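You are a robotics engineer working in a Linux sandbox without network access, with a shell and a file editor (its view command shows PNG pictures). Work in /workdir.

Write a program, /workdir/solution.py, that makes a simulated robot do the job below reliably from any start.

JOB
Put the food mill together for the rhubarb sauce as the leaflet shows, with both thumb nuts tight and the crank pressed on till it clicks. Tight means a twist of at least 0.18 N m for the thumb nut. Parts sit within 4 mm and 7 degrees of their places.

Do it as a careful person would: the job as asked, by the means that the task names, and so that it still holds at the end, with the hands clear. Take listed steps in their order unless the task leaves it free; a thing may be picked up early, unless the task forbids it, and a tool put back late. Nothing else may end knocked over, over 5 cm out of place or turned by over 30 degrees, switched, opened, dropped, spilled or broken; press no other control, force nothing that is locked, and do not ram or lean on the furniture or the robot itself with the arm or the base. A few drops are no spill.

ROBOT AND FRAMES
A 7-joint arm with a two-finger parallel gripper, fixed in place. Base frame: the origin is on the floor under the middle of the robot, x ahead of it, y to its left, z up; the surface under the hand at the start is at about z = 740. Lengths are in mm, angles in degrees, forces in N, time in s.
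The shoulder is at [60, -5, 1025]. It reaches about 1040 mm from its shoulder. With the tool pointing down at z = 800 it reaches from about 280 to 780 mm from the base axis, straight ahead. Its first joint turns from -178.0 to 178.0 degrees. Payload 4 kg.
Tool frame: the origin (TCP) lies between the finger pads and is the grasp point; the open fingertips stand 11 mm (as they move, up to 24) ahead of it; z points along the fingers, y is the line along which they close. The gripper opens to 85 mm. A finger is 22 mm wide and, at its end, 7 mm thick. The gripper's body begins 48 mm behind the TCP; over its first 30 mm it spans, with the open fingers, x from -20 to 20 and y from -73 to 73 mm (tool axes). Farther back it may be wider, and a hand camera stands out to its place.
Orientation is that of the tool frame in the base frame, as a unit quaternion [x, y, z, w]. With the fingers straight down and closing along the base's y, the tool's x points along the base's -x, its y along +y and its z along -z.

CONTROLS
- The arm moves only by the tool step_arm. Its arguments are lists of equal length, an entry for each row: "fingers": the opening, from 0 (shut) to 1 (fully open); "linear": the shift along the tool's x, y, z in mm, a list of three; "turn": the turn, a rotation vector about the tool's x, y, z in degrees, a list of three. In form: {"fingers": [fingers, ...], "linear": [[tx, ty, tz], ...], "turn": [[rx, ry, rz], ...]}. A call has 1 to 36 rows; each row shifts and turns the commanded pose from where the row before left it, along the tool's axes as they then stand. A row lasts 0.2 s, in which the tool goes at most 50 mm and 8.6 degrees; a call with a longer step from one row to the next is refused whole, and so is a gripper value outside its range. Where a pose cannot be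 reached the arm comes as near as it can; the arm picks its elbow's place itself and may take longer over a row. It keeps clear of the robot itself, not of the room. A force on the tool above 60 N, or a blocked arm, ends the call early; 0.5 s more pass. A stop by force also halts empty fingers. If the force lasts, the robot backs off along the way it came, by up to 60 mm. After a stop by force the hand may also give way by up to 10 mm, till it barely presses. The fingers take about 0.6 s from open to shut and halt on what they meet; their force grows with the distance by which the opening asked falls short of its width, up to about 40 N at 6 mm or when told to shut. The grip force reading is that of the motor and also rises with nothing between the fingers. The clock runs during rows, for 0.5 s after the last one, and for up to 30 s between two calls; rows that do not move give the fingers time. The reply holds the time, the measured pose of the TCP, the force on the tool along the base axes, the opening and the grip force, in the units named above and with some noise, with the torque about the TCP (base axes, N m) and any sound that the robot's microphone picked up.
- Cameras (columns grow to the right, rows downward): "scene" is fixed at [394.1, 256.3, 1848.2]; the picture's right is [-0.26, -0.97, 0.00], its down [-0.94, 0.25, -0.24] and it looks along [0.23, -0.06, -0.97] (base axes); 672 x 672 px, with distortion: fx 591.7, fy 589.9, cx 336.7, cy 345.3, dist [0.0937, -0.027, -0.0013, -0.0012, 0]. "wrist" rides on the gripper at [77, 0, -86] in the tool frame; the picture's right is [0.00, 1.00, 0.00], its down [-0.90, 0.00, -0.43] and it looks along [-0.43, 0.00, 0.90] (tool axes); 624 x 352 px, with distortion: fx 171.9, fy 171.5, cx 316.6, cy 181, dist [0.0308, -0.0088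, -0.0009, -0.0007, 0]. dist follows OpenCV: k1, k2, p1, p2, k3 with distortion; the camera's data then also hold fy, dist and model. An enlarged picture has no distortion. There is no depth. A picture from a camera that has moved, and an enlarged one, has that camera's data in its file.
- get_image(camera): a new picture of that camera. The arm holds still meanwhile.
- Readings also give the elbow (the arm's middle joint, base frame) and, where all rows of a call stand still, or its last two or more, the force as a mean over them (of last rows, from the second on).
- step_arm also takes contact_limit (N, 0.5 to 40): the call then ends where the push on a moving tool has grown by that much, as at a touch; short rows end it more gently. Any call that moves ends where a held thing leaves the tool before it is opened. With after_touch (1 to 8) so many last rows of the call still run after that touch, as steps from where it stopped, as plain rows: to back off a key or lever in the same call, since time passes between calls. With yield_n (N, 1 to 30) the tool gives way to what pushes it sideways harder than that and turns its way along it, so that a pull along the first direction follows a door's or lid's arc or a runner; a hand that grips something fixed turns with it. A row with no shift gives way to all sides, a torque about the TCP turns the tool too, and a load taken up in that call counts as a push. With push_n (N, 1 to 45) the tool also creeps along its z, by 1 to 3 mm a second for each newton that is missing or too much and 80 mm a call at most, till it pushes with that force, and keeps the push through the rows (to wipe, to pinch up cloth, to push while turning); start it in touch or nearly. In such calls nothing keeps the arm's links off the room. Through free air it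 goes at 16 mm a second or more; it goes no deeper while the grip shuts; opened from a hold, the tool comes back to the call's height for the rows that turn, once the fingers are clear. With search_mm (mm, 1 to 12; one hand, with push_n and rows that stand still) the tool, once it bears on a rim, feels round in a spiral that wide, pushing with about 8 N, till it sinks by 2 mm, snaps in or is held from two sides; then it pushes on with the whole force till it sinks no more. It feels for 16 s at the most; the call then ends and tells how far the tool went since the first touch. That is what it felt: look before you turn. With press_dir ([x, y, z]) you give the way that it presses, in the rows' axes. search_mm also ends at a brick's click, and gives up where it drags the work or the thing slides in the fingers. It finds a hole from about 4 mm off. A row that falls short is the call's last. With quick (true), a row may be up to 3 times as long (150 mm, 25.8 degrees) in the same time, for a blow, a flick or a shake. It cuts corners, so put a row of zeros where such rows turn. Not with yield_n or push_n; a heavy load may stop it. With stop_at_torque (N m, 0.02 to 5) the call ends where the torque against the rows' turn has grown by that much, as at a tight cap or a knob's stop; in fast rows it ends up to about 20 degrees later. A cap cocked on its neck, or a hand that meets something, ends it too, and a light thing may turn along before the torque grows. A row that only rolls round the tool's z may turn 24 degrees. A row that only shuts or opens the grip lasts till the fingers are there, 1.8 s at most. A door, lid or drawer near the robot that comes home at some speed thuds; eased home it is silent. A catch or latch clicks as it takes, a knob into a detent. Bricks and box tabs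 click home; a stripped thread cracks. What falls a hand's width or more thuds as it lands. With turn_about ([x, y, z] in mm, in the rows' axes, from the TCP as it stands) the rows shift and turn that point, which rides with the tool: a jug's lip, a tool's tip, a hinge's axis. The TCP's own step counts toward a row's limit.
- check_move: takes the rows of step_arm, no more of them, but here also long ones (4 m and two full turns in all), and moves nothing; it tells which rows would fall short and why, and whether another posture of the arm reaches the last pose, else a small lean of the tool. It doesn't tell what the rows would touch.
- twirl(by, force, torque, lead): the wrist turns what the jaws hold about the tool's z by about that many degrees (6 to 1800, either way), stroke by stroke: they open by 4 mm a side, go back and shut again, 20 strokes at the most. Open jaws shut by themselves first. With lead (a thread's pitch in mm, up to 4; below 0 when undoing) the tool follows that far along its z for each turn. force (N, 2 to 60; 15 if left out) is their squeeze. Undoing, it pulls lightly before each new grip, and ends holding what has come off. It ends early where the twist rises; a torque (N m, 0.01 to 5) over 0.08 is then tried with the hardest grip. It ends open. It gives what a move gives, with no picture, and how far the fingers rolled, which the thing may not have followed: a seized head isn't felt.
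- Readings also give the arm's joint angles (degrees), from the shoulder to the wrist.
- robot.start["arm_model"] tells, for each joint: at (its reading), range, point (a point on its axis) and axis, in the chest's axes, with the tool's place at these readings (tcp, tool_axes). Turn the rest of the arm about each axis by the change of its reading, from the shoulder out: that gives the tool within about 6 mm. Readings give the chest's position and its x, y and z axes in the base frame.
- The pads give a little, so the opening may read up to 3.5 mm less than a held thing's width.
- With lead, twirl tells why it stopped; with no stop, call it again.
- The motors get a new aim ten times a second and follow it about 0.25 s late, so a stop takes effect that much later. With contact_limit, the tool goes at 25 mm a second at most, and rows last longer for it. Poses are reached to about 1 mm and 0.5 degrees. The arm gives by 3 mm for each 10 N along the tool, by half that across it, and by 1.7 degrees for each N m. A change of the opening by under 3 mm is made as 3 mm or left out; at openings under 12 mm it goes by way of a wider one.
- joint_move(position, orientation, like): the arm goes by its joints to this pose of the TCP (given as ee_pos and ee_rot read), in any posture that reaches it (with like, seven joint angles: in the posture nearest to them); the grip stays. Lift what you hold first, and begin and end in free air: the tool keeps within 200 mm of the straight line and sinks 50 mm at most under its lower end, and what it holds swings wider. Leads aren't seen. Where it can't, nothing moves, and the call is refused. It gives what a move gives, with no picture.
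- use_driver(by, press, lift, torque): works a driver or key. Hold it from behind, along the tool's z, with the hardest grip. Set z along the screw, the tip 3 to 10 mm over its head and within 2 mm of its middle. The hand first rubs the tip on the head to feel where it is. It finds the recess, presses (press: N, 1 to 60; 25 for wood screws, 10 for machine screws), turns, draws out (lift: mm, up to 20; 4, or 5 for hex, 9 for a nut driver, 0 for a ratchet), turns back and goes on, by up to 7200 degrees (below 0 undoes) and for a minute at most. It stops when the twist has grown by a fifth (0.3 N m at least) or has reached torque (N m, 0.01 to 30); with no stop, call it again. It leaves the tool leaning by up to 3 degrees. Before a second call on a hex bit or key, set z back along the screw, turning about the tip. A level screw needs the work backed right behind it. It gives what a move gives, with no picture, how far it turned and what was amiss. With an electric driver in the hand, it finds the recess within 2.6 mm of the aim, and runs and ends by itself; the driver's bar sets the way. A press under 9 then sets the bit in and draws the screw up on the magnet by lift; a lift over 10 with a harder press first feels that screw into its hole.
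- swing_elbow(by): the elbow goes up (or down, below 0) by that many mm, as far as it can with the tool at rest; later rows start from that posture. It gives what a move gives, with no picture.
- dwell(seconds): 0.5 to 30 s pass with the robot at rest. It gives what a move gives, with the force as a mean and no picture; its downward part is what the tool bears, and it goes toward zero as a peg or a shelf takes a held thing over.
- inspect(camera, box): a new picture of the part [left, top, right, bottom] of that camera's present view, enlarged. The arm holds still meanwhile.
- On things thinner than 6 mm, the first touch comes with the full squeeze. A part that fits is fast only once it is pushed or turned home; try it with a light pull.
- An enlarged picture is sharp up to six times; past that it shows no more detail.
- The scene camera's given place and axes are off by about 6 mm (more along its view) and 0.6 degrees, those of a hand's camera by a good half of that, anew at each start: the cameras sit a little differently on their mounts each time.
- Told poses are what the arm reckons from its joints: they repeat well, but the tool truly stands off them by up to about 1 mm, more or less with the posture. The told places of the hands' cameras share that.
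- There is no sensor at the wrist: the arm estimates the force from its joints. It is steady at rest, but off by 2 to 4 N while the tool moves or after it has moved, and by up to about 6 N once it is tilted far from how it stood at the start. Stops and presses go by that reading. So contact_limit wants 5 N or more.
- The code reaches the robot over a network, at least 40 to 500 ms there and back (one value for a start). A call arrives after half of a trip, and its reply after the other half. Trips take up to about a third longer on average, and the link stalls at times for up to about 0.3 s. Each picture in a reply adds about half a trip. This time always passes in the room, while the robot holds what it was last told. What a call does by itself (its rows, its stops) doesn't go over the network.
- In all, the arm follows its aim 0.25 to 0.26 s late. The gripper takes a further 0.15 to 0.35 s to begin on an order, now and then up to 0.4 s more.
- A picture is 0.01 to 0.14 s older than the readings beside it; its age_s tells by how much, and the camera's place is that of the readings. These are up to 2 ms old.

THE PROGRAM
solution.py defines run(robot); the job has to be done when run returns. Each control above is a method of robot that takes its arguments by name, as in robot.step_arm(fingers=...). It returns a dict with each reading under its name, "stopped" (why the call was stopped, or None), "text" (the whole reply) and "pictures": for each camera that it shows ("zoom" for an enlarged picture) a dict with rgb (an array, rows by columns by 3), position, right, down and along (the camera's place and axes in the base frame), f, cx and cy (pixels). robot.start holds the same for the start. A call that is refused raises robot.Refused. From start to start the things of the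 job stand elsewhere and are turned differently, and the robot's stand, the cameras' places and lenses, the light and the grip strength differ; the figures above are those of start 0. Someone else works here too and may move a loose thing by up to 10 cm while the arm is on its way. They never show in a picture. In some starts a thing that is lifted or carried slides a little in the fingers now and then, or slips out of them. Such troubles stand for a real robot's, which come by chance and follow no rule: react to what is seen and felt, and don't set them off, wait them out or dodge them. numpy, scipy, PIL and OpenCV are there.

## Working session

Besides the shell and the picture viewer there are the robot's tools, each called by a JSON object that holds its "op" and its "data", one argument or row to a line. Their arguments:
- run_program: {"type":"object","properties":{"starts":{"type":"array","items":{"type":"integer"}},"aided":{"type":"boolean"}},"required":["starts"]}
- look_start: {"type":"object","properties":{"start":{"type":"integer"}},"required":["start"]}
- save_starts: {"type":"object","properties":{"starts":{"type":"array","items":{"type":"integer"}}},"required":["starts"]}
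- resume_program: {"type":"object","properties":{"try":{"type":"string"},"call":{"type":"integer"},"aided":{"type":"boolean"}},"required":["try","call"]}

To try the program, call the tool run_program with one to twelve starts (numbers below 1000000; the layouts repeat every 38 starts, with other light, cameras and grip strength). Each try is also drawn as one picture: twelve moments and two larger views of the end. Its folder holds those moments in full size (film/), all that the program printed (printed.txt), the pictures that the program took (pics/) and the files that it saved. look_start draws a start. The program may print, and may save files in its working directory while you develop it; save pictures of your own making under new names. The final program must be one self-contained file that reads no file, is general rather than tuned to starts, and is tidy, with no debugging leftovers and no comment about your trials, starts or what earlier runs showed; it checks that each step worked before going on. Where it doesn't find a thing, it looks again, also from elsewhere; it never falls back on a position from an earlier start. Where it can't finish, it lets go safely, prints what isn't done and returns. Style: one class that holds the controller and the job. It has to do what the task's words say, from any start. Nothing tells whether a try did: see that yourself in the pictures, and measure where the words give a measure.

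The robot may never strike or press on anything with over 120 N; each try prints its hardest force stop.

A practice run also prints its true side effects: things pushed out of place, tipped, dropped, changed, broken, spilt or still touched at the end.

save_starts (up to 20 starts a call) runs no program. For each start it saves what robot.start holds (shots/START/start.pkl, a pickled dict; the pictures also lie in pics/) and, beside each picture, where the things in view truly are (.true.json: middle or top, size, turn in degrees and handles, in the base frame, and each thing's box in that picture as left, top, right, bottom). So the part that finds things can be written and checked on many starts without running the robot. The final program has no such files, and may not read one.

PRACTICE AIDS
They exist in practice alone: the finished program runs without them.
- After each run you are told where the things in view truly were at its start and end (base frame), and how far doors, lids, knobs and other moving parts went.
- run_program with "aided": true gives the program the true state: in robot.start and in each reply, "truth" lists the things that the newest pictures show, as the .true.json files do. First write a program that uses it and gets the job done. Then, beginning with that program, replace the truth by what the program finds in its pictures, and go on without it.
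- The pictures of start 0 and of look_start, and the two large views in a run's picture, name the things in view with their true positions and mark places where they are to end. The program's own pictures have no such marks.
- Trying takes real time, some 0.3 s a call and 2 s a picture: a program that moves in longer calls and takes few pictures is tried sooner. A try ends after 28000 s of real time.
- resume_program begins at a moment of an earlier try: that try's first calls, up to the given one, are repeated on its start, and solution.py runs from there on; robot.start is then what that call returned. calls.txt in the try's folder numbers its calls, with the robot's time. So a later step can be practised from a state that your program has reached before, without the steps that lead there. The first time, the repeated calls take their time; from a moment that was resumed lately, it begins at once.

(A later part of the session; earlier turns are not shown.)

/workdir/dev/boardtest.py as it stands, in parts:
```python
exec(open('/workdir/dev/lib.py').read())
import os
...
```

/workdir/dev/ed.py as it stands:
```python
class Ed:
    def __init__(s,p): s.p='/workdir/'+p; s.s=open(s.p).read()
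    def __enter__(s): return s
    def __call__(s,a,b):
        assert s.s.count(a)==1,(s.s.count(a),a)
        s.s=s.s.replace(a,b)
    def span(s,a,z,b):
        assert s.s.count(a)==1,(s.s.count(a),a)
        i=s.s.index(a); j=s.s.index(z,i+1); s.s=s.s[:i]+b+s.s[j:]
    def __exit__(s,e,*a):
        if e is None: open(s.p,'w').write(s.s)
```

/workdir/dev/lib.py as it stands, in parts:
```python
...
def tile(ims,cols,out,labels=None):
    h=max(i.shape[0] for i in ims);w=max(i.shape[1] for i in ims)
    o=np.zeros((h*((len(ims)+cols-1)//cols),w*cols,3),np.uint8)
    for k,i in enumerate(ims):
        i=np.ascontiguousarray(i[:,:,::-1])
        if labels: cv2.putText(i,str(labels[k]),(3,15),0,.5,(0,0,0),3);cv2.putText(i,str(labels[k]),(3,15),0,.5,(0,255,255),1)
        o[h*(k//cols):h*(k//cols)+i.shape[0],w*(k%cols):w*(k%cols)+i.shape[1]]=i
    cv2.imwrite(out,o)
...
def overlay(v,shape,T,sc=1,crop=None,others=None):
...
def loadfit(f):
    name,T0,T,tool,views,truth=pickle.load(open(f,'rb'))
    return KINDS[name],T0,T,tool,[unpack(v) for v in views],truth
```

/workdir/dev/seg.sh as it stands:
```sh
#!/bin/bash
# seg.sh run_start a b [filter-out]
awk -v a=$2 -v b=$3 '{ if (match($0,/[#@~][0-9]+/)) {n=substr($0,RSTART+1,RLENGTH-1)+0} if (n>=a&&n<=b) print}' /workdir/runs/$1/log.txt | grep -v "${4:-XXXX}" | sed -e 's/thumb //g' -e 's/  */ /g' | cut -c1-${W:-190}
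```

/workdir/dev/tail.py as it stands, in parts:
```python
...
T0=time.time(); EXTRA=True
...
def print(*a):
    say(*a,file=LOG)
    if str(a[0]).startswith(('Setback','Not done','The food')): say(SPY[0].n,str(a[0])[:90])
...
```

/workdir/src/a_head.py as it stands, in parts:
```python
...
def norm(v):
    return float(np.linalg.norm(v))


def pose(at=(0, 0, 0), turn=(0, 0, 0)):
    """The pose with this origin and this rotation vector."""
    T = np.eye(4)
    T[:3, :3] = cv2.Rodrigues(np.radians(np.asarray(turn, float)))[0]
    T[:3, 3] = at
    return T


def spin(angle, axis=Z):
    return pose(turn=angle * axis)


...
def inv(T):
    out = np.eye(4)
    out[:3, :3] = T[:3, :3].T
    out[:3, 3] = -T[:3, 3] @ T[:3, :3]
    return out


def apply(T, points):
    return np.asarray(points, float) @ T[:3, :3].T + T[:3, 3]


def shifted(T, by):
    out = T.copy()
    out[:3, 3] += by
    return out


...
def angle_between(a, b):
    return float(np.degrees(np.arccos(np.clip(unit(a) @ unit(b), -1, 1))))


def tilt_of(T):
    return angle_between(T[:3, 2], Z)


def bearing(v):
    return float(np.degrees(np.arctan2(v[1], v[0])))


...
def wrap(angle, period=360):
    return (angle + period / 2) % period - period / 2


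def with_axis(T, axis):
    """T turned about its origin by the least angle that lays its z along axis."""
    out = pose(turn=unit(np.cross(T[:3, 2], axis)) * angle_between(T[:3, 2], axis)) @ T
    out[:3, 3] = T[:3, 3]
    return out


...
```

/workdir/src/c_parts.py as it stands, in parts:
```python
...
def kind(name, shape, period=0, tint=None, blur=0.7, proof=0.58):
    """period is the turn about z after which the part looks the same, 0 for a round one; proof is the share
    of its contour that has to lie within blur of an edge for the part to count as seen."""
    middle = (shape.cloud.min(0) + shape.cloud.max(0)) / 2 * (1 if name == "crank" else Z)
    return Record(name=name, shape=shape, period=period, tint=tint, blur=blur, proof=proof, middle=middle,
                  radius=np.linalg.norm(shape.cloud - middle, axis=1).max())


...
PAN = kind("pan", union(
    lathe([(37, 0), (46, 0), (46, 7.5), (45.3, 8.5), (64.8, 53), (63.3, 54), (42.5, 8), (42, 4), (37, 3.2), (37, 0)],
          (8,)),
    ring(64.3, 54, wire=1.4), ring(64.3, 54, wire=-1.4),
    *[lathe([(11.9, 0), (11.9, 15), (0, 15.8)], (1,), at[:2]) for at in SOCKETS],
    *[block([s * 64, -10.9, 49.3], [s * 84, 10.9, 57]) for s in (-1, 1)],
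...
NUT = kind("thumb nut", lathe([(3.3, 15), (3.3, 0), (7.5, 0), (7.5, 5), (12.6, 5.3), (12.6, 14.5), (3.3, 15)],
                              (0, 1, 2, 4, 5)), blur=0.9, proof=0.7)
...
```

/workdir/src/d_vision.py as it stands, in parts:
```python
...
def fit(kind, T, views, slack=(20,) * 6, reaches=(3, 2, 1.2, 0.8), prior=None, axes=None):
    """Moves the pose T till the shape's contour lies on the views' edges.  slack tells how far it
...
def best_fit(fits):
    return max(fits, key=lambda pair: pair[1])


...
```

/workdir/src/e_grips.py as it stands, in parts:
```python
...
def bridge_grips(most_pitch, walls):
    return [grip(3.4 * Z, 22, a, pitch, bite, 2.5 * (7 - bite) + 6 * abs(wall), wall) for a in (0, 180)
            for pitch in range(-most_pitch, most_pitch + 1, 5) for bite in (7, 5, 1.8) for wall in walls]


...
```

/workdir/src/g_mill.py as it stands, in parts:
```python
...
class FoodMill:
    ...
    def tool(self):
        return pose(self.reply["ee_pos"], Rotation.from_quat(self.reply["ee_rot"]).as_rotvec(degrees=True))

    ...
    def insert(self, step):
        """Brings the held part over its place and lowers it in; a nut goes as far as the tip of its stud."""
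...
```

```bash
cd /workdir && python - <<'EOF'
import sys; sys.path.insert(0,'/workdir/dev')
from ed import Ed
with Ed('src/e_grips.py') as e:
    e('''def bridge_grips(most_pitch, walls):''','''def bridge_grips(most_pitch, bites, walls):''')
    e('''for bite in (7, 5, 1.8) for wall in walls]''','''for bite in bites for wall in walls]''')
    e('''bridge_grips(25, (0, -3, 3, -7, 7))''','''bridge_grips(25, (7, 5, 1.8), (0, -3, 3, -7, 7))''')
    e('''bridge_grips(50, range(-24, 25, 6))''','''bridge_grips(50, (7, 5, 1.8, -1), range(-24, 25, 6))''')
EOF
grep -h -A1 "hold pan" runs/02[5-7]*/log.txt | grep -v "^--" | paste - - | sed -e 's/  */ /g' -e 's/hold pan //' -e 's/at \[[^]]*\]//' -e 's/ttilt/tt/' -e 's/bite 14//' | cut -c1-175 | awk 'NR%1==0' | head -90
```

```text
@266 share 0.71  tilt 1.0 yaw 53.5 moved [3.3 0.8] err [-0.5 0.6 -1.9] tt 2 tyaw 53	 in hand vs plan [ 0.24 -1.07 1.99 0.51 0.49 0.17] pitch 0  lean 24
@274 share 0.69  tilt 0.1 yaw 28.1 moved [0.6 0.3] err [-1.1 1.2 -2.2] tt 2 tyaw 28	 in hand vs plan [ 0.23 -1.63 2.28 0.37 0.3 0.35] pitch 0  lean 24
@248 share 0.65  tilt 1.2 yaw 10.1 moved [2.7 1.5] err [-0.3 1.3 -0.9] tt 2 tyaw 10	 in hand vs plan [-0.93 0.95 1.07 -1.19 0.49 0.6 ] pitch 0  lean 24
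@257 share 0.58  tilt 0.1 yaw 95.3 moved [0.5 0.4] err [-0.2 -0.4 -1.5] tt 1 tyaw 96	 in hand vs plan [-0.91 1.11 0.88 -0.99 0.51 0.26] pitch 0  lean 25
@251 share 0.72  tilt 1.4 yaw -156.6 moved [1.9 1.6] err [ 0.1 -0.9 -0.5] tt 2 tyaw -157	 in hand vs plan [ 0.25 0.54 0.49 -1.1 -1.14 -0.12] pitch 0  lean 24
@262 share 0.75  tilt 0.7 yaw -166.2 moved [0.8 0.8] err [ 0.2 -0.9 0.1] tt 1 tyaw -166	 in hand vs plan [ 0.26 0.43 0.2 -0.94 -0.46 0.2 ] pitch 0  lean 25
@258 share 0.66  tilt 2.0 yaw 133.6 moved [2.8 2.2] err [-1. -0.1 -0.4] tt 1 tyaw 133	 in hand vs plan [ 0.11 -0.86 0.98 1.66 1.18 -0.36] pitch 0  lean 24
@267 share 0.62  tilt 1.1 yaw 2.4 moved [0.8 1. ] err [ 0.9 0.5 -0.9] tt 2 tyaw 2	 in hand vs plan [ 0.1 0.27 0.3 2.41 0.49 -0.34] pitch 0  lean 26
@244 share 0.68  tilt 1.5 yaw -144.0 moved [1.3 1.5] err [ 0. -0.4 0.8] tt 2 tyaw -145	 in hand vs plan [ 0.42 0.16 0.01 -0.95 -1.12 -0.03] pitch 0  lean 24
@253 share 0.63  tilt 1.6 yaw -122.1 moved [1.3 1.7] err [ 0.9 -1.5 1.2] tt 1 tyaw -122	 in hand vs plan [ 0.43 0.33 -2. -2.15 0.07 -0.27] pitch 0  lean 25
@246 share 0.58  tilt 1.4 yaw -144.3 moved [4.5 1.3] err [-0.5 0.1 -2.4] tt 2 tyaw -144	 in hand vs plan [-0.35 -2.48 2.87 0.79 0.93 0.51] pitch 0  lean 24
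@253 share 0.53  tilt 0.7 yaw 111.6 moved [1.2 0.7] err [-0.1 0.9 -2.1] tt 2 tyaw 111	 in hand vs plan [-0.32 -2.46 2.09 0.51 1.6 0.32] pitch 0  lean 25
@257 share 0.66  tilt 1.0 yaw 99.7 moved [1.7 0.8] err [-0.4 0.1 0.7] tt 1 tyaw 100	 in hand vs plan [ 0.26 0.49 0.06 0.86 -0.26 -0.03] pitch 0  lean 24
@266 share 0.60  tilt 0.7 yaw 23.4 moved [3. 0.9] err [ 0.1 -0. 0.8] tt 0 tyaw 23	 in hand vs plan [ 0.23 0.45 2.31 1.63 0.03 -0.37] pitch 0  lean 25
@257 share 0.61  tilt 1.9 yaw 119.5 moved [1. 1.7] err [-0.6 -0. 2.4] tt 2 tyaw 120	 in hand vs plan [-0.34 -1.03 -2.05 -1.58 -0.08 0.38] pitch 0  lean 24
@268 share 0.54  tilt 1.1 yaw 148.5 moved [1.1 1.1] err [0.2 0.2 0.7] tt 1 tyaw 149	 in hand vs plan [-0.34 -0.49 -0.62 -1.15 0.83 0.07] pitch 0  lean 26
@293 share 0.60  tilt 0.5 yaw 155.1 moved [0.8 0.6] err [-0.5 -0.3 1. ] tt 1 tyaw 155	 in hand vs plan [ 0.3 0.42 -0.99 0.03 -0.61 -0.08] pitch 0  lean 24
@340 share 0.56  tilt 1.7 yaw 158.4 moved [1.7 1.7] err [ 0.5 -0.3 0.6] tt 2 tyaw 158	 in hand vs plan [ 0.33 0.79 -0.11 1.63 -0.69 -0.19] pitch 0  lean 24
@347 share 0.57  tilt 0.6 yaw 76.8 moved [1. 0.8] err [-1.1 0.3 1.2] tt 1 tyaw 77	 in hand vs plan [ 0.31 0.73 -1.43 2.16 -0.33 0.32] pitch 0  lean 26
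@269 share 0.34  tilt 2.0 yaw -166.4 moved [16.5 1.8] err [-2.9 -0.9 9.1] tt 9 tyaw -166	 in hand vs plan [-0.8 0.03 -0.34 -0.14 0.18 0.23] pitch 0  lean 24
@275 share 0.24  tilt 7.5 yaw 136.4 moved [18.3 8.2] err [-5.6 -0.7 11.7] tt 10 tyaw 141	 in hand vs plan [-0.8 0.03 -0.34 -0.14 0.18 0.23] pitch 0  lean 24
@301 share 0.65  tilt 1.9 yaw 139.9 moved [1.3 1.6] err [ 0.3 -0.9 1.2] tt 2 tyaw 140	 in hand vs plan [ 0.42 0.18 -0.42 1.67 -0.21 -0.12] pitch 0  lean 24
@310 share 0.61  tilt 0.4 yaw 82.3 moved [0.4 0.7] err [-0.8 -0.1 0.8] tt 0 tyaw 83	 in hand vs plan [ 0.38 0.52 -1. 2.12 -0.06 0.36] pitch 0  lean 26
@253 share 0.60  tilt 0.9 yaw 77.8 moved [1.4 1. ] err [-0.2 0.4 1.1] tt 2 tyaw 78	 in hand vs plan [-0.33 -0.58 0.32 0.69 -0.24 -0.4 ] pitch 0  lean 24
@259 share 0.65  tilt 0.4 yaw 44.6 moved [0.9 0.5] err [-0.6 1.2 0.4] tt 1 tyaw 45	 in hand vs plan [-0.33 -1.38 0.05 0.38 -0.01 -0.13] pitch 0  lean 25
@256 share 0.64  tilt 1.0 yaw 4.4 moved [0.9 0.8] err [ 0.2 -0.1 -0.9] tt 1 tyaw 4	 in hand vs plan [ 0.5 0.53 0.23 -0.18 0.78 -0.54] pitch 0  lean 24
@265 share 0.63  tilt 0.9 yaw 31.2 moved [0.6 0.8] err [0.1 0.6 0.3] tt 1 tyaw 31	 in hand vs plan [ 0.5 0.47 0.96 0.15 0.07 -0.54] pitch 0  lean 24
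@365 share 0.68  tilt 1.2 yaw -176.4 moved [0.5 1.1] err [-0.4 -0.7 -0.3] tt 1 tyaw -177	 in hand vs plan [-0.37 -0.54 -0.64 -0.96 -0.17 0.18] pitch 0  lean 24
@374 share 0.62  tilt 0.8 yaw 153.2 moved [1. 0.9] err [-1.3 -0. -0.4] tt 0 tyaw 153	 in hand vs plan [-0.41 -0.51 -0.34 -1.58 -0.81 0.14] pitch 0  lean 25
@258 share 0.65  tilt 2.3 yaw 132.5 moved [0.7 2. ] err [0.2 0.3 1.1] tt 2 tyaw 132	 in hand vs plan [ 0.68 0.58 -0.62 1.97 -0.68 -0. ] pitch 0  lean 24
@267 share 0.59  tilt 0.5 yaw 123.4 moved [0.2 0.5] err [-0.3 0.1 1.6] tt 1 tyaw 123	 in hand vs plan [ 0.7 0.59 -0.79 1.94 -0.23 0.23] pitch 0  lean 26
@258 share 0.70  tilt 1.6 yaw 24.6 moved [3.3 1.6] err [-0.3 0.3 -1.6] tt 2 tyaw 24	 in hand vs plan [ 0.51 1.16 1.41 -0.85 1.04 -0.93] pitch 0  lean 24
@269 share 0.67  tilt 0.1 yaw 12.8 moved [0.8 0.5] err [-0.6 0. -1.1] tt 2 tyaw 12	 in hand vs plan [ 0.5 1.19 2.23 -0.66 0.85 -1.3 ] pitch 0  lean 25
@257 share 0.66  tilt 2.4 yaw -39.0 moved [1.3 2.3] err [1.1 1.4 1. ] tt 2 tyaw -39	 in hand vs plan [ 0.71 1.08 -1.08 2.02 -0.61 -0.35] pitch 0  lean 24
@268 share 0.61  tilt 0.6 yaw 130.2 moved [0.8 0.7] err [-0.4 -1.5 0.9] tt 1 tyaw 131	 in hand vs plan [ 0.67 0.45 -1.03 2.14 -0.17 0.19] pitch 0  lean 26
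@250 share 0.69  tilt 2.7 yaw -86.2 moved [3.4 2.5] err [ 1.3 0.7 -2.5] tt 1 tyaw -87	 in hand vs plan [-0.03 -0.33 1.62 -0.36 1.73 0.09] pitch 0  lean 24
@258 share 0.63  tilt 2.3 yaw 173.9 moved [1.2 2.4] err [-0.1 -0.8 -1.1] tt 2 tyaw 174	 in hand vs plan [-0.09 0.07 0.03 1.56 0.33 0.44] pitch 0  lean 24
@259 share 0.61  tilt 1.9 yaw -48.7 moved [1.8 1.7] err [0.4 0.6 1.4] tt 2 tyaw -49	 in hand vs plan [ 0.36 0.36 -0.2 1.7 -0.29 0.11] pitch 0  lean 24
@305 share 0.63  tilt 1.7 yaw -56.8 moved [2.2 1.5] err [0.3 0. 0.2] tt 2 tyaw -57	 in hand vs plan [-0.02 0.24 0.16 1.39 -0.42 -0.08] pitch 0  lean 24
@314 share 0.61  tilt 0.6 yaw -117.3 moved [0.7 0.7] err [-0.5 -1.1 -0.4] tt 1 tyaw -117	 in hand vs plan [-0.02 0.78 0.37 1.76 -0.03 0.31] pitch 0  lean 25
@303 share 0.68  tilt 0.6 yaw 75.7 moved [0.9 0.7] err [-0.1 -0.9 0.4] tt 1 tyaw 76	 in hand vs plan [-0.06 -0.51 -0.37 -0.13 -0.74 0.32] pitch 0  lean 24
@312 share 0.71  tilt 0.8 yaw -21.8 moved [0.7 0.9] err [ 0.8 -0.1 -1. ] tt 1 tyaw -22	 in hand vs plan [-0.06 -0.83 -0.22 0.13 0.11 0.44] pitch 0  lean 24
@255 share 0.62  tilt 2.1 yaw -12.7 moved [0.9 2.1] err [-1. 1.5 1.4] tt 2 tyaw -13	 in hand vs plan [-0.55 0.12 -1.47 1.86 -0.6 -0.45] pitch 0  lean 24
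@262 share 0.63  tilt 0.2 yaw -82.8 moved [0.7 0.5] err [-0.2 0.8 -0.1] tt 0 tyaw -83	 in hand vs plan [-0.57 0.46 -0.94 1.98 -0.19 -0.19] pitch 0  lean 26
@294 share 0.61  tilt 1.8 yaw -176.8 moved [2.5 1.7] err [ 1.4 -0.8 -1.7] tt 2 tyaw -176	 in hand vs plan [ 0.03 0.18 -0.29 -0.72 -0.73 0.23] pitch 0  lean 24
@303 share 0.64  tilt 1.6 yaw -88.1 moved [2.3 1.7] err [ 0.6 0. -1.6] tt 1 tyaw -88	 in hand vs plan [ 0.03 0.25 1.09 -1.6 0.68 0.08] pitch 0  lean 25
@240 share 0.67  tilt 2.2 yaw -124.7 moved [1.3 1.8] err [ 0.2 -0.8 0.6] tt 2 tyaw -125	 in hand vs plan [-0.15 -0.29 -0.53 -1.74 0.08 0.14] pitch 0  lean 24
@251 share 0.60  tilt 0.8 yaw -48.0 moved [0.6 0.7] err [-0.4 -0.5 0.6] tt 0 tyaw -48	 in hand vs plan [-0.18 -0.17 -1.32 -2.38 0.05 -0.1 ] pitch 0  lean 26
@259 share 0.70  tilt 0.9 yaw -54.0 moved [3.7 1.3] err [ 0.4 0.2 -2.4] tt 1 tyaw -54	 in hand vs plan [-0.09 1.55 3.26 0.31 0.75 -0.54] pitch 0  lean 24
@269 share 0.59  tilt 0.6 yaw 38.8 moved [1. 0.8] err [-1.4 1.5 -3.2] tt 2 tyaw 38	 in hand vs plan [-0.12 0.75 3.34 0.24 0.07 -0.88] pitch 0  lean 24
@245 share 0.64  tilt 1.2 yaw 179.3 moved [0.8 1.1] err [ 0.6 -0.9 0.8] tt 1 tyaw 179	 in hand vs plan [ 0.54 0.3 -0.63 0.92 0.24 0.57] pitch 0  lean 24
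@254 share 0.68  tilt 0.5 yaw 55.0 moved [0.3 0.4] err [-0. -0.5 0.1] tt 0 tyaw 55	 in hand vs plan [ 0.53 0.21 -0.65 1.09 -0.1 0.67] pitch 0  lean 25
@247 share 0.64  tilt 1.5 yaw -40.7 moved [2.1 1.5] err [-0.2 1. -1.4] tt 1 tyaw -41	 in hand vs plan [-0.17 0.96 1.16 -0.35 1.04 -0.88] pitch 0  lean 24
@256 share 0.61  tilt 0.7 yaw -45.5 moved [4.1 0.9] err [ 0.6 0.9 -0.4] tt 1 tyaw -45	 in hand vs plan [-0.12 0.72 3.96 0.4 0.5 -0.46] pitch 0  lean 24
@254 share 0.72  tilt 0.8 yaw -120.6 moved [3.9 0.7] err [ 0.6 0.7 -1.7] tt 1 tyaw -120	 in hand vs plan [ 0.12 -2.28 3.05 -0.17 0.76 0.43] pitch 0  lean 24
@261 share 0.74  tilt 0.6 yaw 157.0 moved [1.4 0.5] err [ 0.8 1.2 -2.3] tt 1 tyaw 157	 in hand vs plan [ 0.14 -1.55 1.38 0.25 1.09 0.45] pitch 0  lean 24
@251 share 0.65  tilt 8.2 yaw -76.6 moved [1.8 1.5] err [ 0.6 0.8 -0.2] tt 8 tyaw -77	 in hand vs plan [-0.18 -0.23 -0.02 -1.24 -0.94 -0.05] pitch 0  lean 19
@260 share 0.50  tilt 0.6 yaw -8.0 moved [2.2 0.7] err [ 0.5 -0. -1. ] tt 1 tyaw -12	 in hand vs plan [-0.2 1.34 0.53 -1.95 -1.01 -0.13] pitch 0  lean 25
@320 share 0.68  tilt 7.0 yaw -9.5 moved [2. 0.9] err [1.4 1.9 0.6] tt 8 tyaw -9	 in hand vs plan [ 0.48 0.17 1.86 -0.28 -1.04 -0.05] pitch 0  lean 18
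@330 share 0.64  tilt 1.0 yaw 112.7 moved [1.7 1.1] err [-0.6 -0.7 -1.9] tt 2 tyaw 112	 in hand vs plan [ 0.5 0.42 3.04 -0.76 -0.51 -0.84] pitch 0  lean 24
@252 share 0.70  tilt 1.4 yaw -85.4 moved [1.6 1.2] err [1. 0.6 0.7] tt 2 tyaw -86	 in hand vs plan [ 0.36 -0.14 0.33 0.87 0.53 0.4 ] pitch 0  lean 24
@263 share 0.68  tilt 1.5 yaw 95.0 moved [1.6 1.5] err [-1.4 -0.7 -1.3] tt 1 tyaw 95	 in hand vs plan [0.41 0.66 0.65 2.28 0.64 0.04] pitch 0  lean 25
@254 share 0.56  tilt 1.2 yaw 23.9 moved [2.9 1.3] err [-0.5 -0.4 -2.2] tt 1 tyaw 23	 in hand vs plan [ 0.57 0.3 1.26 0.65 -0.88 0.18] pitch 0  lean 24
@260 share 0.68  tilt 1.6 yaw 43.7 moved [1.5 1.8] err [-0.3 0.4 -1.5] tt 2 tyaw 43	 in hand vs plan [ 0.61 0.83 1.74 -0.14 0.52 -0.56] pitch 0  lean 23
@242 share 0.65  tilt 0.9 yaw -144.1 moved [2. 0.9] err [-0.1 -0.4 0.8] tt 1 tyaw -144	 in hand vs plan [-0. 0.09 1.7 0.32 -0.52 -0.5 ] pitch 0  lean 24
@286 share 0.59  tilt 1.9 yaw -172.7 moved [4. 1.8] err [-0.7 -0.3 -1.8] tt 2 tyaw -173	 in hand vs plan [-0.01 -0.37 0.95 1.01 -0.68 -0.4 ] pitch 0  lean 24
@295 share 0.62  tilt 1.5 yaw 110.8 moved [1.4 1.6] err [-1.2 -0.8 -1.3] tt 1 tyaw 111	 in hand vs plan [0.03 0.27 1.52 1.89 0.44 0.38] pitch 0  lean 25
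@241 share 0.69  tilt 1.5 yaw -166.1 moved [3.7 1.4] err [ 0.9 -1.2 -0.7] tt 1 tyaw -166	 in hand vs plan [ 0.57 1.84 1.9 -0.81 0.84 -0.78] pitch 0  lean 24
@252 share 0.64  tilt 1.5 yaw -158.2 moved [1.4 1.4] err [ 0.5 -2.1 0.1] tt 1 tyaw -158	 in hand vs plan [ 0.57 1.06 -0.5 -2.07 1.51 -0.65] pitch 0  lean 25
@252 share 0.67  tilt 1.6 yaw 75.5 moved [0.9 1.5] err [0.8 0.7 0.1] tt 1 tyaw 76	 in hand vs plan [-0.14 -0.88 -0.26 -1.15 -0.47 0.84] pitch 0  lean 24
@261 share 0.66  tilt 0.5 yaw 97.8 moved [0.7 0.6] err [ 0.7 -0.5 -1.3] tt 1 tyaw 98	 in hand vs plan [-0.12 -0.93 -0.04 -1.69 -0.27 0.7 ] pitch 0  lean 25
@319 share 0.64  tilt 7.8 yaw 104.1 moved [0.6 1.4] err [ 0.1 -0.9 -0.1] tt 8 tyaw 104	 in hand vs plan [ 0.29 0.41 -0.87 1.27 -0.06 0.55] pitch 0  lean 21
@324 share 0.68  tilt 0.7 yaw 97.6 moved [1.3 0.9] err [-0.2 -1.5 -0.9] tt 1 tyaw 98	 in hand vs plan [ 0.31 0.27 -0.37 2.05 -0.43 0.5 ] pitch 0  lean 25
@373 share 0.60  tilt 7.4 yaw 96.4 moved [0.6 1.9] err [ 0.9 -1. 0.6] tt 8 tyaw 97	 in hand vs plan [ 0.17 -0.84 -0.97 -1.75 0.19 0.58] pitch 0  lean 21
@378 share 0.59  tilt 1.9 yaw 98.4 moved [2.8 1.7] err [ 0.2 -1.4 -1.7] tt 0 tyaw 99	 in hand vs plan [ 0.16 -0.53 -0.04 -2.57 -0.26 0.45] pitch 0  lean 26
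@255 share 0.62  tilt 1.6 yaw -12.9 moved [1.9 1.7] err [0.2 1.8 0.4] tt 2 tyaw -13	 in hand vs plan [ 0.26 0.12 0.12 1.43 -0.29 -0.21] pitch 0  lean 24
@262 share 0.64  tilt 0.8 yaw -82.9 moved [0.4 0.7] err [ 0.1 1.5 -0.6] tt 1 tyaw -83	 in hand vs plan [ 0.23 0.35 -0.33 1.85 -0.06 0.35] pitch 0  lean 25
```

```bash
cd /workdir && W=150 dev/seg.sh 027_start92 261 395 "swing" | sed 's/q\[[^]]*\]//' | cut -c1-170
```

```text
@261 hold pan share 0.66 at [667.6 142.7 889.7] tilt 0.5 yaw 97.8 moved [0.7 0.6] err [ 0.7 -0.5 -1.3] ttilt 1 tyaw 98
 in hand vs plan [-0.12 -0.93 -0.04 -1.69 -0.27 0.7 ] pitch 0 bite 14 lean 25
 #262 insert t377 p[629.0,90.7,900.6] F[-1.6,-2.1,0.7] w4.7 g36.0 
 #263 insert t378 p[628.8,91.3,892.9] F[0.0,-2.2,0.1] w4.7 g35.5  cont=8
 #264 feel_in t380 p[629.2,90.9,889.7] F[-2.6,-0.4,1.1] w3.7 g34.0  cont=7 stopped in row 8: the force on the tool changed by
 #265 feel_in t381 p[628.4,91.9,890.9] F[-1.7,-1.4,-0.8] w3.7 g34.9 
 #266 feel_in t383 p[629.0,91.4,889.6] F[-0.8,-1.0,-1.0] w3.7 g34.6  cont=8 stopped in row 8: the force on the tool changed b
 #267 feel_in t384 p[629.2,92.1,891.2] F[1.0,-2.2,-0.3] w3.7 g34.5 
 #268 feel_in t386 p[630.5,91.9,889.9] F[-0.6,0.0,0.8] w3.7 g34.4  cont=8 stopped in row 7: the force on the tool changed by 
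 #269 feel_in t387 p[627.0,91.4,891.1] F[-0.2,-1.9,-1.4] w3.7 g34.0 
 #270 feel_in t390 p[627.0,90.9,884.3] F[-1.7,-3.0,1.2] w3.7 g33.8  cont=8 stopped in row 11: the force on the tool changed b
 #271 feel_in t391 p[629.7,92.6,886.7] F[-2.5,-2.7,0.3] w3.7 g34.4 
 #272 feel_in t394 p[629.7,91.6,882.4] F[-4.5,-1.5,3.6] w3.7 g34.7  cont=8 stopped in row 10: the force on the tool changed b
 #273 feel_in t394 p[628.6,91.5,884.8] F[-2.5,-1.5,1.3] w3.7 g34.6 
 #274 feel_in t397 p[628.7,91.3,881.1] F[-0.5,-2.1,3.6] w4.0 g34.1  cont=8 stopped in row 9: the force on the tool changed by
 #275 set_fingers t399 p[628.2,91.1,881.6] F[-2.4,-1.1,3.4] w14.9 g0.1 
 #276 let_go t401 p[616.5,76.8,920.0] F[-1.4,-0.2,2.2] w14.9 g0.0 
 ~279 truth new mill pan [653.0, 140.0, 865.0] 105.0 7
@282 measure pan share 0.69 at [663. 140.9 863. ] tilt 5.4 yaw 103.2 moved [6.1 7.6] err [ 1.2 -1.1 -2.2] ttilt 7 tyaw 105
@289 measure stand share 0.69 at [667.9 143.1 754.7] tilt 0.0 yaw 97.6 moved [0.5 0.1] err [ 0.9 -0.9 -0.3] ttilt 0 tyaw 98
@296 measure pan share 0.64 at [663. 141.4 863.6] tilt 5.3 yaw 103.6 moved [6. 7.9] err [ 1.2 -0.6 -1.9] ttilt 7 tyaw 105
Setback: the pan does not sit in its place
 #297 rise t445 p[691.8,69.2,1057.8] F[0.8,-0.7,1.5] w14.9 g0.0 
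== begin 4 pan call 297 rt 494 cpu 49
@304 measure stand share 0.71 at [668. 143. 754.8] tilt 0.0 yaw 97.5 moved [0.1 0.1] err [ 1. -1. -0.2] ttilt 0 tyaw 98
@311 measure pan share 0.83 at [661.9 140.4 864.6] tilt 6.7 yaw 104.5 moved [1.8 1.9] err [ 0.2 -1.8 -1. ] ttilt 7 tyaw 105
 #312 set_fingers t470 p[604.2,195.5,1029.2] F[-0.3,-1.0,0.8] w14.9 g0.0 
 #316 reach_for t476 p[616.2,184.3,884.6] F[-1.1,-1.0,1.2] w14.9 g0.1  cont=9
 #317 set_fingers t478 p[616.3,183.8,884.1] F[1.1,-0.5,1.8] w3.7 g34.1 
@317 pre pan share 0.71 at [661.4 141.1 864.6] tilt 6.7 yaw 104.5 moved [0.8 0. ] err [-0.3 -1.1 -1. ] ttilt 7 tyaw 105
 #318 rise t479 p[616.1,184.5,916.1] F[1.1,-0.9,-3.3] w3.7 g34.3 
@319 hold pan share 0.64 at [660.9 141.3 895.4] tilt 7.8 yaw 104.1 moved [0.6 1.4] err [ 0.1 -0.9 -0.1] ttilt 8 tyaw 104
 in hand vs plan [ 0.29 0.41 -0.87 1.27 -0.06 0.55] pitch 0 bite 14 lean 21
@323 mill stand share 0.66 at [669. 142.2 752.2] tilt 0.0 yaw 98.6 moved [2.9 1.1] err [ 2. -1.8 -2.8] ttilt 0 tyaw 98
@324 hold pan share 0.68 at [667.7 142.6 890. ] tilt 0.7 yaw 97.6 moved [1.3 0.9] err [-0.2 -1.5 -0.9] ttilt 1 tyaw 98
 in hand vs plan [ 0.31 0.27 -0.37 2.05 -0.43 0.5 ] pitch 0 bite 14 lean 25
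 #325 insert t486 p[628.7,193.2,900.7] F[1.8,-1.0,-0.9] w3.7 g34.8 
 #326 insert t486 p[628.9,193.7,892.8] F[1.8,-0.2,-1.3] w3.7 g34.7  cont=8
 #327 feel_in t490 p[629.8,193.5,880.4] F[-0.3,-2.2,0.3] w4.0 g34.4  cont=7 stopped in row 15: the force on the tool changed by
 #328 set_fingers t492 p[629.4,193.0,879.4] F[0.8,-1.7,-0.3] w14.9 g0.3 
 #329 let_go t493 p[616.8,209.0,919.8] F[0.5,-1.0,-1.0] w14.9 g0.0 
 ~333 truth new mill pan [655.0, 147.0, 865.0] 98.0 7
@336 measure pan share 0.78 at [664.7 146.8 864.8] tilt 6.2 yaw 97.2 moved [6.4 6.2] err [ 0.8 -1.4 -0.7] ttilt 7 tyaw 98
@343 measure stand share 0.76 at [667.9 143. 754.7] tilt 0.0 yaw 97.8 moved [0.1 0.3] err [ 0.9 -1. -0.3] ttilt 0 tyaw 98
@350 measure pan share 0.78 at [664.6 147.1 864.4] tilt 6.1 yaw 97.4 moved [6.3 6.1] err [ 0.7 -1.1 -1.1] ttilt 7 tyaw 98
Setback: the pan does not sit in its place
 #351 rise t529 p[671.3,63.0,1058.0] F[0.5,-0.8,0.0] w14.9 g0.1 
== begin 4 pan call 351 rt 563 cpu 55
@358 measure stand share 0.76 at [668. 142.8 753.8] tilt 0.0 yaw 98.4 moved [1. 0.6] err [ 1. -1.2 -1.2] ttilt 0 tyaw 98
@365 measure pan share 0.81 at [664.4 146.9 864.7] tilt 6.4 yaw 97.1 moved [0.4 0.5] err [ 0.5 -1.3 -0.8] ttilt 7 tyaw 98
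 #366 set_fingers t556 p[605.2,200.9,1029.7] F[2.4,-2.7,-0.1] w14.9 g0.1 
 #370 reach_for t562 p[638.9,91.3,885.8] F[-0.9,-1.2,2.5] w14.9 g0.1  cont=9
 #371 set_fingers t564 p[638.8,91.2,885.9] F[-0.7,-1.4,2.5] w3.7 g34.3 
@371 pre pan share 0.62 at [664.7 147.4 864.7] tilt 6.4 yaw 97.1 moved [0.6 0. ] err [ 0.7 -0.8 -0.8] ttilt 7 tyaw 98
 #372 rise t565 p[639.3,90.5,916.9] F[-1.1,-2.6,-2.1] w3.7 g34.5 
@373 hold pan share 0.60 at [665.8 147.1 895.9] tilt 7.4 yaw 96.4 moved [0.6 1.9] err [ 0.9 -1. 0.6] ttilt 8 tyaw 97
 in hand vs plan [ 0.17 -0.84 -0.97 -1.75 0.19 0.58] pitch 0 bite 14 lean 21
@377 mill stand share 0.78 at [667.6 143.7 754.8] tilt 0.0 yaw 98.6 moved [1.5 0.1] err [ 0.6 -0.3 -0.2] ttilt 0 tyaw 98
@378 hold pan share 0.59 at [668.1 142. 887.3] tilt 1.9 yaw 98.4 moved [2.8 1.7] err [ 0.2 -1.4 -1.7] ttilt 0 tyaw 99
 in hand vs plan [ 0.16 -0.53 -0.04 -2.57 -0.26 0.45] pitch 0 bite 14 lean 26
 #379 insert t571 p[644.4,82.9,900.0] F[0.8,-1.5,-0.7] w3.7 g34.9 
 #380 insert t572 p[644.2,83.0,892.2] F[-0.3,-1.4,0.5] w3.7 g34.4  cont=8
 #381 feel_in t576 p[644.8,83.2,876.9] F[-1.2,-2.8,6.5] w3.7 g34.1  cont=7
 #382 set_fingers t578 p[644.6,83.3,877.0] F[-2.4,-3.3,2.4] w14.9 g0.0 
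 #383 let_go t579 p[637.3,64.6,914.4] F[0.9,-0.9,0.8] w14.9 g0.0 
 ~386 truth new mill pan [659.0, 143.0, 861.0] 99.0 0
@389 measure pan share 0.82 at [668.6 143.3 860.6] tilt 0.1 yaw 98.2 moved [1.1 0.2] err [ 0.7 -1. -0.4] ttilt 0 tyaw 99
== begin 5 sieve disc call 389 rt 611 cpu 58
@395 measure pan share 0.80 at [668.6 143.4 860.6] tilt 0.0 yaw 98.2 moved [0.1 0. ] err [ 0.7 -0.9 -0.4] ttilt 0 tyaw 99
```

```bash
cd /workdir && cat > dev/panhold.py <<'EOF'
exec(open('/workdir/dev/lib.py').read())
rows=[]
for j in sorted(glob.glob('/workdir/runs/02[5-7]*/v/*_hold_pan0.jpg')):
    f=j.replace('_pan0.jpg','.pkl'); kind,T0,Tf,tool,views,truth=loadfit(f)
    t=[t for t in truth if t['name'].endswith('mill pan')]
    if not t or kind is not PAN: continue
    t=t[0]; pads=tool@pose(14*Z); out=[]
    for slack,yaws in (((0.1,1,2,4,6,3),[0]),((1,1,2,4,6,3),[0]),((1,1,2,4,6,3),[0,-4,4]),((0.1,1,2,4,6,3),[0,-2,2,-4,4,-6,6])):
        starts=[(shifted(pads@spin(sw,Y)@inv(pads)@T0,-sl*Z),T0) for sl in range(0,17,4) for sw in (0,-8,8)]
        starts+=[(T0@spin(y),T0@spin(y) if slack[0]<.5 else T0) for y in yaws[1:]]
        fits=[fit(kind,T,views,slack,(3,2,1.2,.8,.5),P,pads) for T,P in starts]
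        T,share=max(fits,key=lambda p:p[1]+.02*(p is fits[0]))
        e=apply(T,kind.middle+9*Y)-t['centre']; out.append([share,wrap(bearing(T[:3,0])-t['yaw']),norm(e[:2])])
    rows.append(out)
    if np.abs(np.array(out)[:,1]).max()>1.2: print(f[14:],np.round(out,2).tolist(),flush=True)
r=np.array(rows); r=r[r[:,0,0]>.45]; print(np.sqrt((r**2).mean(0)))
EOF
python dev/panhold.py
```

```text
025_start80/v/0253_hold.pkl [[0.63, -0.08, 1.77], [0.63, -0.05, 1.81], [0.63, -0.05, 1.81], [0.68, -1.29, 0.95]]
025_start85/v/0269_hold.pkl [[0.34, -0.39, 3.0], [0.37, -1.94, 3.42], [0.37, -1.94, 3.42], [0.34, -0.39, 3.0]]
025_start85/v/0275_hold.pkl [[0.24, -4.55, 5.66], [0.25, 1.43, 5.62], [0.25, 1.43, 5.62], [0.24, -4.55, 5.66]]
025_start87/v/0256_hold.pkl [[0.64, 0.37, 0.2], [0.66, 1.01, 0.39], [0.69, 0.79, 0.67], [0.69, 3.4, 0.96]]
025_start87/v/0265_hold.pkl [[0.63, 0.21, 0.6], [0.65, 1.05, 0.37], [0.65, 1.05, 0.37], [0.66, 1.55, 0.65]]
026_start88/v/0258_hold.pkl [[0.7, 0.55, 0.43], [0.69, 1.51, 0.43], [0.69, 1.51, 0.43], [0.7, 0.55, 0.43]]
026_start88/v/0269_hold.pkl [[0.67, 0.78, 0.58], [0.71, 1.48, 0.86], [0.71, 1.48, 0.86], [0.69, 2.35, 1.12]]
027_start24/v/0260_hold.pkl [[0.5, 4.02, 0.52], [0.5, 3.95, 0.5], [0.75, 0.41, 1.07], [0.75, 0.4, 1.19]]
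027_start26/v/0254_hold.pkl [[0.56, 0.63, 1.05], [0.63, 2.26, 1.51], [0.63, 2.26, 1.51], [0.56, 0.63, 1.05]]
027_start26/v/0260_hold.pkl [[0.68, 0.65, 0.49], [0.67, 1.92, 0.47], [0.68, 0.75, 0.3], [0.68, 0.65, 0.49]]
[[0.64 0.63 1.07]
 [0.65 0.8  1.12]
 [0.65 0.63 1.12]
 [0.65 0.69 1.07]]
```

```bash
cd /workdir && cat runs/027_start93/printed.txt; W=170 dev/seg.sh 027_start93 855 960 "swing\|set_fingers\|twist" | sed 's/q\[[^]]*\]//' | cut -c1-150
```

```text
296 Setback: stopped in row 1: the held thing left the tool; the commanded pose is now the mea
526 Setback: stopped in row 11: the held thing left the tool; the commanded pose is now the me
888 Setback: the thumb nut slid in the fingers on its way
953 Setback: the thumb nut does not sit in its place
1283 The food mill is put together.
@855 measure nut share 0.77 at [566. -95.5 759.6] tilt 86.6 yaw 34.7 moved [3.6 4. ] err [ 0. 1.5 -0.4] ttilt 90 tyaw 36
 #863 reach_for t1449 p[554.0,-79.6,774.1] F[-0.5,0.1,-3.1] w37.1 g0.2  cont=9
@864 pre nut share 0.84 at [564.8 -94.9 759.6] tilt 86.6 yaw 37.3 moved [1.4 0. ] err [-1.2 2.1 -0.4] ttilt 90 tyaw 36
 #865 rise t1452 p[554.2,-79.4,807.4] F[1.5,-0.1,-3.6] w24.2 g41.5 
@866 hold nut share 0.83 at [565.5 -96.6 791.3] tilt 86.7 yaw 37.4 moved [2.4 0. ] err [-0.5 0.4 -0.7] ttilt 90 tyaw 38
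 in hand vs plan [-0.72 0.05 2.21 -0.21 -0.12 -0.02] pitch 40 bite 2 lean 47
@878 mill bridge share 0.75 at [538.2 210.4 885. ] tilt 0.0 yaw -81.8 moved [0.9 1. ] err [ 0.2 1.4 -1. ] ttilt 0 tyaw 97
@879 hold nut share 0.88 at [527.2 284.1 924.2] tilt 0.2 yaw 37.5 moved [0.7 0. ] err [-0.8 1.1 -0.8] ttilt 4 tyaw 103
 in hand vs plan [-0.72 0.05 2.21 -0.21 -0.12 -0.02] pitch 40 bite 2 lean 40
@885 hold nut share 0.90 at [544.9 509.4 789.9] tilt 0.3 yaw -0.2 moved [1. 0.] err [-0.1 1.4 -1.1] ttilt 4 tyaw 66
 in hand vs plan [-0.72 0.05 2.21 -0.21 -0.12 -0.02] pitch 40 bite 2 lean 40
 #886 set_down t1491 p[544.9,493.8,777.3] F[-1.8,-0.3,0.7] w23.8 g42.1  cont=7
 #888 rise t1494 p[544.2,493.8,808.4] F[1.3,-2.1,-0.4] w36.3 g0.1 
Setback: the nut slid in the fingers on its way
 #889 rise t1496 p[544.5,494.3,840.3] F[1.1,-0.8,-0.8] w36.3 g0.0 
== begin 10 nut call 889 rt 1585 cpu 118
 ~893 truth new nut [545.0, 507.0, 756.0] 66.0 0
@898 measure bridge share 0.77 at [538.1 210.3 885. ] tilt 0.0 yaw 97.2 moved [0.1 1.1] err [ 0.1 1.3 -1. ] ttilt 0 tyaw 97
@898 measure paddle share 0.91 at [538.6 210.9 876.8] tilt 0.0 yaw 105.9 moved [0.5 0.1] err [ 0.6 0.9 -0.2] ttilt 0 tyaw -74
@904 measure nut share 0.82 at [546.5 509.2 756.7] tilt 15.8 yaw -4.1 moved [ 1.7 15.6] err [1.5 2.2 0.7] ttilt 0 tyaw 66
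 #909 reach_for t1530 p[541.8,508.1,776.5] F[0.9,-1.3,-0.4] w36.3 g0.1  cont=9
 #912 reach_for t1534 p[540.3,508.7,776.4] F[0.4,-0.8,-1.2] w38.2 g0.0  cont=9
@913 pre nut share 0.75 at [546.4 509. 756.7] tilt 15.8 yaw -83.5 moved [0.2 0. ] err [1.4 2. 0.7] ttilt 0 tyaw 66
 #914 rise t1537 p[541.1,508.1,808.5] F[1.3,0.9,-4.4] w24.2 g41.9 
@915 hold nut share 0.66 at [546.9 508.9 789.8] tilt 15.7 yaw -94.2 moved [1. 0.] err [0.9 0.9 2.8] ttilt 1 tyaw 64
 in hand vs plan [ 0.58 -0.02 -0.73 0.08 -0.04 -0.08] pitch 0 bite 6 lean 16
@921 mill bridge share 0.89 at [536.8 209.6 884.7] tilt 0.0 yaw -82.7 moved [1.6 0.2] err [-1.2 0.6 -1.3] ttilt 0 tyaw 97
@922 hold nut share 0.68 at [528.8 283.5 924.5] tilt 0.3 yaw -83.0 moved [0.8 0. ] err [1.8 1.5 1.5] ttilt 16 tyaw 76
 in hand vs plan [ 0.58 -0.02 -0.06 0.09 -0.04 -0.09] pitch 0 bite 6 lean 0
 #923 insert t1548 p[526.4,283.0,939.7] F[0.8,0.0,-1.6] w24.2 g42.0 
 #924 insert t1549 p[526.3,283.0,927.9] F[0.8,-0.7,-1.4] w24.2 g41.9  cont=8
 #925 catch_stud t1552 p[527.7,282.3,927.9] F[0.3,0.0,-0.3] w24.2 g41.4 
 #926 catch_stud t1554 p[527.7,282.4,927.7] F[-0.6,-1.8,0.2] w24.2 g41.6 
 #927 catch_stud t1556 p[527.8,282.5,927.6] F[-0.7,-1.4,3.2] w24.2 g41.2 
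 #928 catch_stud t1558 p[527.0,282.2,927.5] F[-0.7,-1.1,2.7] w24.2 g41.6 
@929 hold nut share 0.70 at [527.7 282.2 907.2] tilt 0.2 yaw -82.6 moved [0.1 0. ] err [1.7 1.2 1.2] ttilt 16 tyaw 77
 in hand vs plan [ 0.58 -0.02 -0.03 0.09 -0.06 -0.08] pitch 0 bite 6 lean 0
 #933 rise t1567 p[526.7,282.9,957.9] F[0.6,-1.3,-2.0] w36.7 g0.0 
 ~936 truth new nut [422.0, 308.0, 752.0] -116.0 90
@939 measure nut share 0.30 at [527.2 285.1 903.1] tilt 15.3 yaw -82.7 moved [ 2.2 15.3] err [-19.8 151.1 6.1] ttilt 0 tyaw 102
@939 measure nut share 0.41 at [510.2 274.2 900. ] tilt 81.7 yaw -18.5 moved [19.4 81.7] err [-36.8 140.2 3. ] ttilt 0 tyaw 102
@947 measure bridge share 0.78 at [537.7 210.4 885. ] tilt 0.0 yaw -82.8 moved [1.2 0.1] err [-0.3 1.4 -1. ] ttilt 0 tyaw 97
@947 measure paddle share 0.90 at [538.3 211.3 876.8] tilt 0.0 yaw 105.9 moved [0.4 0. ] err [ 0.3 2.3 -0.2] ttilt 0 tyaw -74
@953 measure nut share 0.28 at [528. 281.3 894.6] tilt 19.4 yaw -87.2 moved [ 8.7 19.4] err [-19. 147.3 -2.4] ttilt 0 tyaw 102
@953 measure nut share 0.51 at [527.8 279.7 881.9] tilt 21.8 yaw -93.5 moved [24. 67.5] err [-19.2 145.7 -15.1] ttilt 0 tyaw 102
Setback: the nut does not sit in its place
 #954 rise t1600 p[432.8,271.3,997.8] F[1.6,-1.7,0.2] w36.7 g0.1 
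== begin 10 nut call 954 rt 1713 cpu 128
```

```bash
cd /workdir && cat > dev/nuttilt.py <<'EOF'
exec(open('/workdir/dev/lib.py').read())
for j in sorted(glob.glob('/workdir/runs/02[0567]*/v/*_measure_nut0.jpg')):
    f=j.replace('_nut0.jpg','.pkl'); kind,T0,Tf,tool,views,truth=loadfit(f)
    c=apply(Tf,kind.middle)
    t=[t for t in truth if t['name'].endswith('nut') and norm(c-t['centre'])<8]
    if not t or kind is not NUT or c[2]>800: continue
    t=t[0]
    if t['tilt']==0 and tilt_of(Tf)<7: continue
    sh=fit(kind,Tf,views,(10,)*6,(.8,))[1]
    L=with_axis(Tf@pose(kind.middle),Z)@pose(-kind.middle)
    lv=best_fit(fit(kind,L,views,(10,10,10,.02,.02,10),r) for r in ((3,2,1.2,.8),(2,1.5,1,.8)))
    print(f[14:-12],t['centre'],'true',t['tilt'],f'fit {tilt_of(Tf):.0f} {sh:.2f} level {lv[1]:.2f} z {lv[0][2,3]:.1f}',flush=True)
EOF
python dev/nuttilt.py
```

```text
020_start38/v/0606 [744.0, -269.0, 752.0] true 90 fit 88 0.77 level 0.44 z 744.2
020_start38/v/0640 [661.0, -100.0, 760.0] true 90 fit 90 0.79 level 0.36 z 750.0
020_start49/v/0453 [516.0, 75.0, 749.0] true 15 fit 15 0.90 level 0.76 z 740.7
020_start53/v/0457 [467.0, -263.0, 751.0] true 52 fit 52 0.90 level 0.60 z 742.4
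020_start53/v/0484 [581.0, -263.0, 751.0] true 44 fit 44 0.90 level 0.56 z 743.4
020_start54/v/0578 [534.0, -266.0, 749.0] true 14 fit 15 0.83 level 0.72 z 740.1
020_start57/v/0646 [437.0, 43.0, 751.0] true 45 fit 45 0.90 level 0.62 z 740.4
025_start76/v/0629 [744.0, -269.0, 752.0] true 90 fit 88 0.79 level 0.44 z 743.5
025_start76/v/0662 [661.0, -100.0, 760.0] true 90 fit 90 0.78 level 0.35 z 749.9
025_start81/v/0606 [534.0, -267.0, 751.0] true 48 fit 47 0.83 level 0.60 z 740.7
025_start81/v/0731 [453.0, 436.0, 760.0] true 90 fit 89 0.75 level 0.44 z 748.8
025_start84/v/0550 [650.0, -314.0, 749.0] true 15 fit 16 0.86 level 0.74 z 740.8
025_start87/v/0610 [516.0, 74.0, 749.0] true 15 fit 15 0.87 level 0.77 z 740.8
026_start79/v/0615 [386.0, -112.0, 749.0] true 15 fit 17 0.87 level 0.73 z 739.1
026_start89/v/0778 [549.0, -39.0, 760.0] true 90 fit 91 0.78 level 0.27 z 750.1
026_start89/v/0801 [602.0, -126.0, 760.0] true 90 fit 88 0.81 level 0.30 z 749.9
026_start91/v/0550 [581.0, -263.0, 751.0] true 42 fit 42 0.83 level 0.61 z 739.8
026_start91/v/0581 [468.0, -262.0, 752.0] true 48 fit 48 0.86 level 0.56 z 742.2
026_start92/v/0705 [534.0, -266.0, 749.0] true 14 fit 15 0.89 level 0.75 z 739.3
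026_start95/v/0445 [437.0, 43.0, 751.0] true 45 fit 44 0.88 level 0.59 z 740.0
026_start95/v/0681 [518.0, 477.0, 760.0] true 90 fit 87 0.82 level 0.32 z 752.7
027_start20/v/0633 [556.0, -32.0, 749.0] true 16 fit 15 0.87 level 0.68 z 740.2
027_start81/v/0640 [534.0, -267.0, 751.0] true 48 fit 49 0.89 level 0.63 z 740.5
027_start85/v/0478 [354.0, -211.0, 751.0] true 47 fit 47 0.90 level 0.64 z 740.9
027_start92/v/0861 [534.0, -266.0, 749.0] true 14 fit 14 0.89 level 0.72 z 738.0
027_start93/v/0766 [594.0, -15.0, 760.0] true 90 fit 86 0.78 level 0.32 z 750.2
027_start93/v/0828 [569.0, -27.0, 755.0] true 180 fit 179 0.85 level 0.76 z 744.7
027_start93/v/0855 [566.0, -97.0, 760.0] true 90 fit 87 0.76 level 0.33 z 750.5
027_start93/v/0904 [545.0, 507.0, 756.0] true 0 fit 16 0.83 level 0.82 z 748.6
027_start93/v/0987 [422.0, 308.0, 752.0] true 90 fit 91 0.80 level 0.33 z 741.5
027_start93/v/1015 [445.0, 508.0, 760.0] true 90 fit 85 0.77 level 0.32 z 749.8
```

```bash
cd /workdir && cat > /tmp/p.py <<'EOF'
exec(open('/workdir/dev/lib.py').read())
kind,T0,Tf,tool,views,truth=loadfit('/workdir/runs/027_start93/v/0904_measure.pkl')
L=with_axis(Tf@pose(kind.middle),Z)@pose(-kind.middle); L=fit(kind,L,views,(10,10,10,.02,.02,10))[0]
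tile([overlay(v,kind.shape,T,1.2,25) for v in views for T in (Tf,L)],4,'/tmp/a.jpg')
print([angle_between(v.T[:3,3]-Tf[:3,3],Z) for v in views],angle_between(*[v.T[:3,3]-Tf[:3,3] for v in views]))
EOF
python /tmp/p.py
```

```text
[15.805208991603644, 13.95629198565565] 28.615514725498816
```

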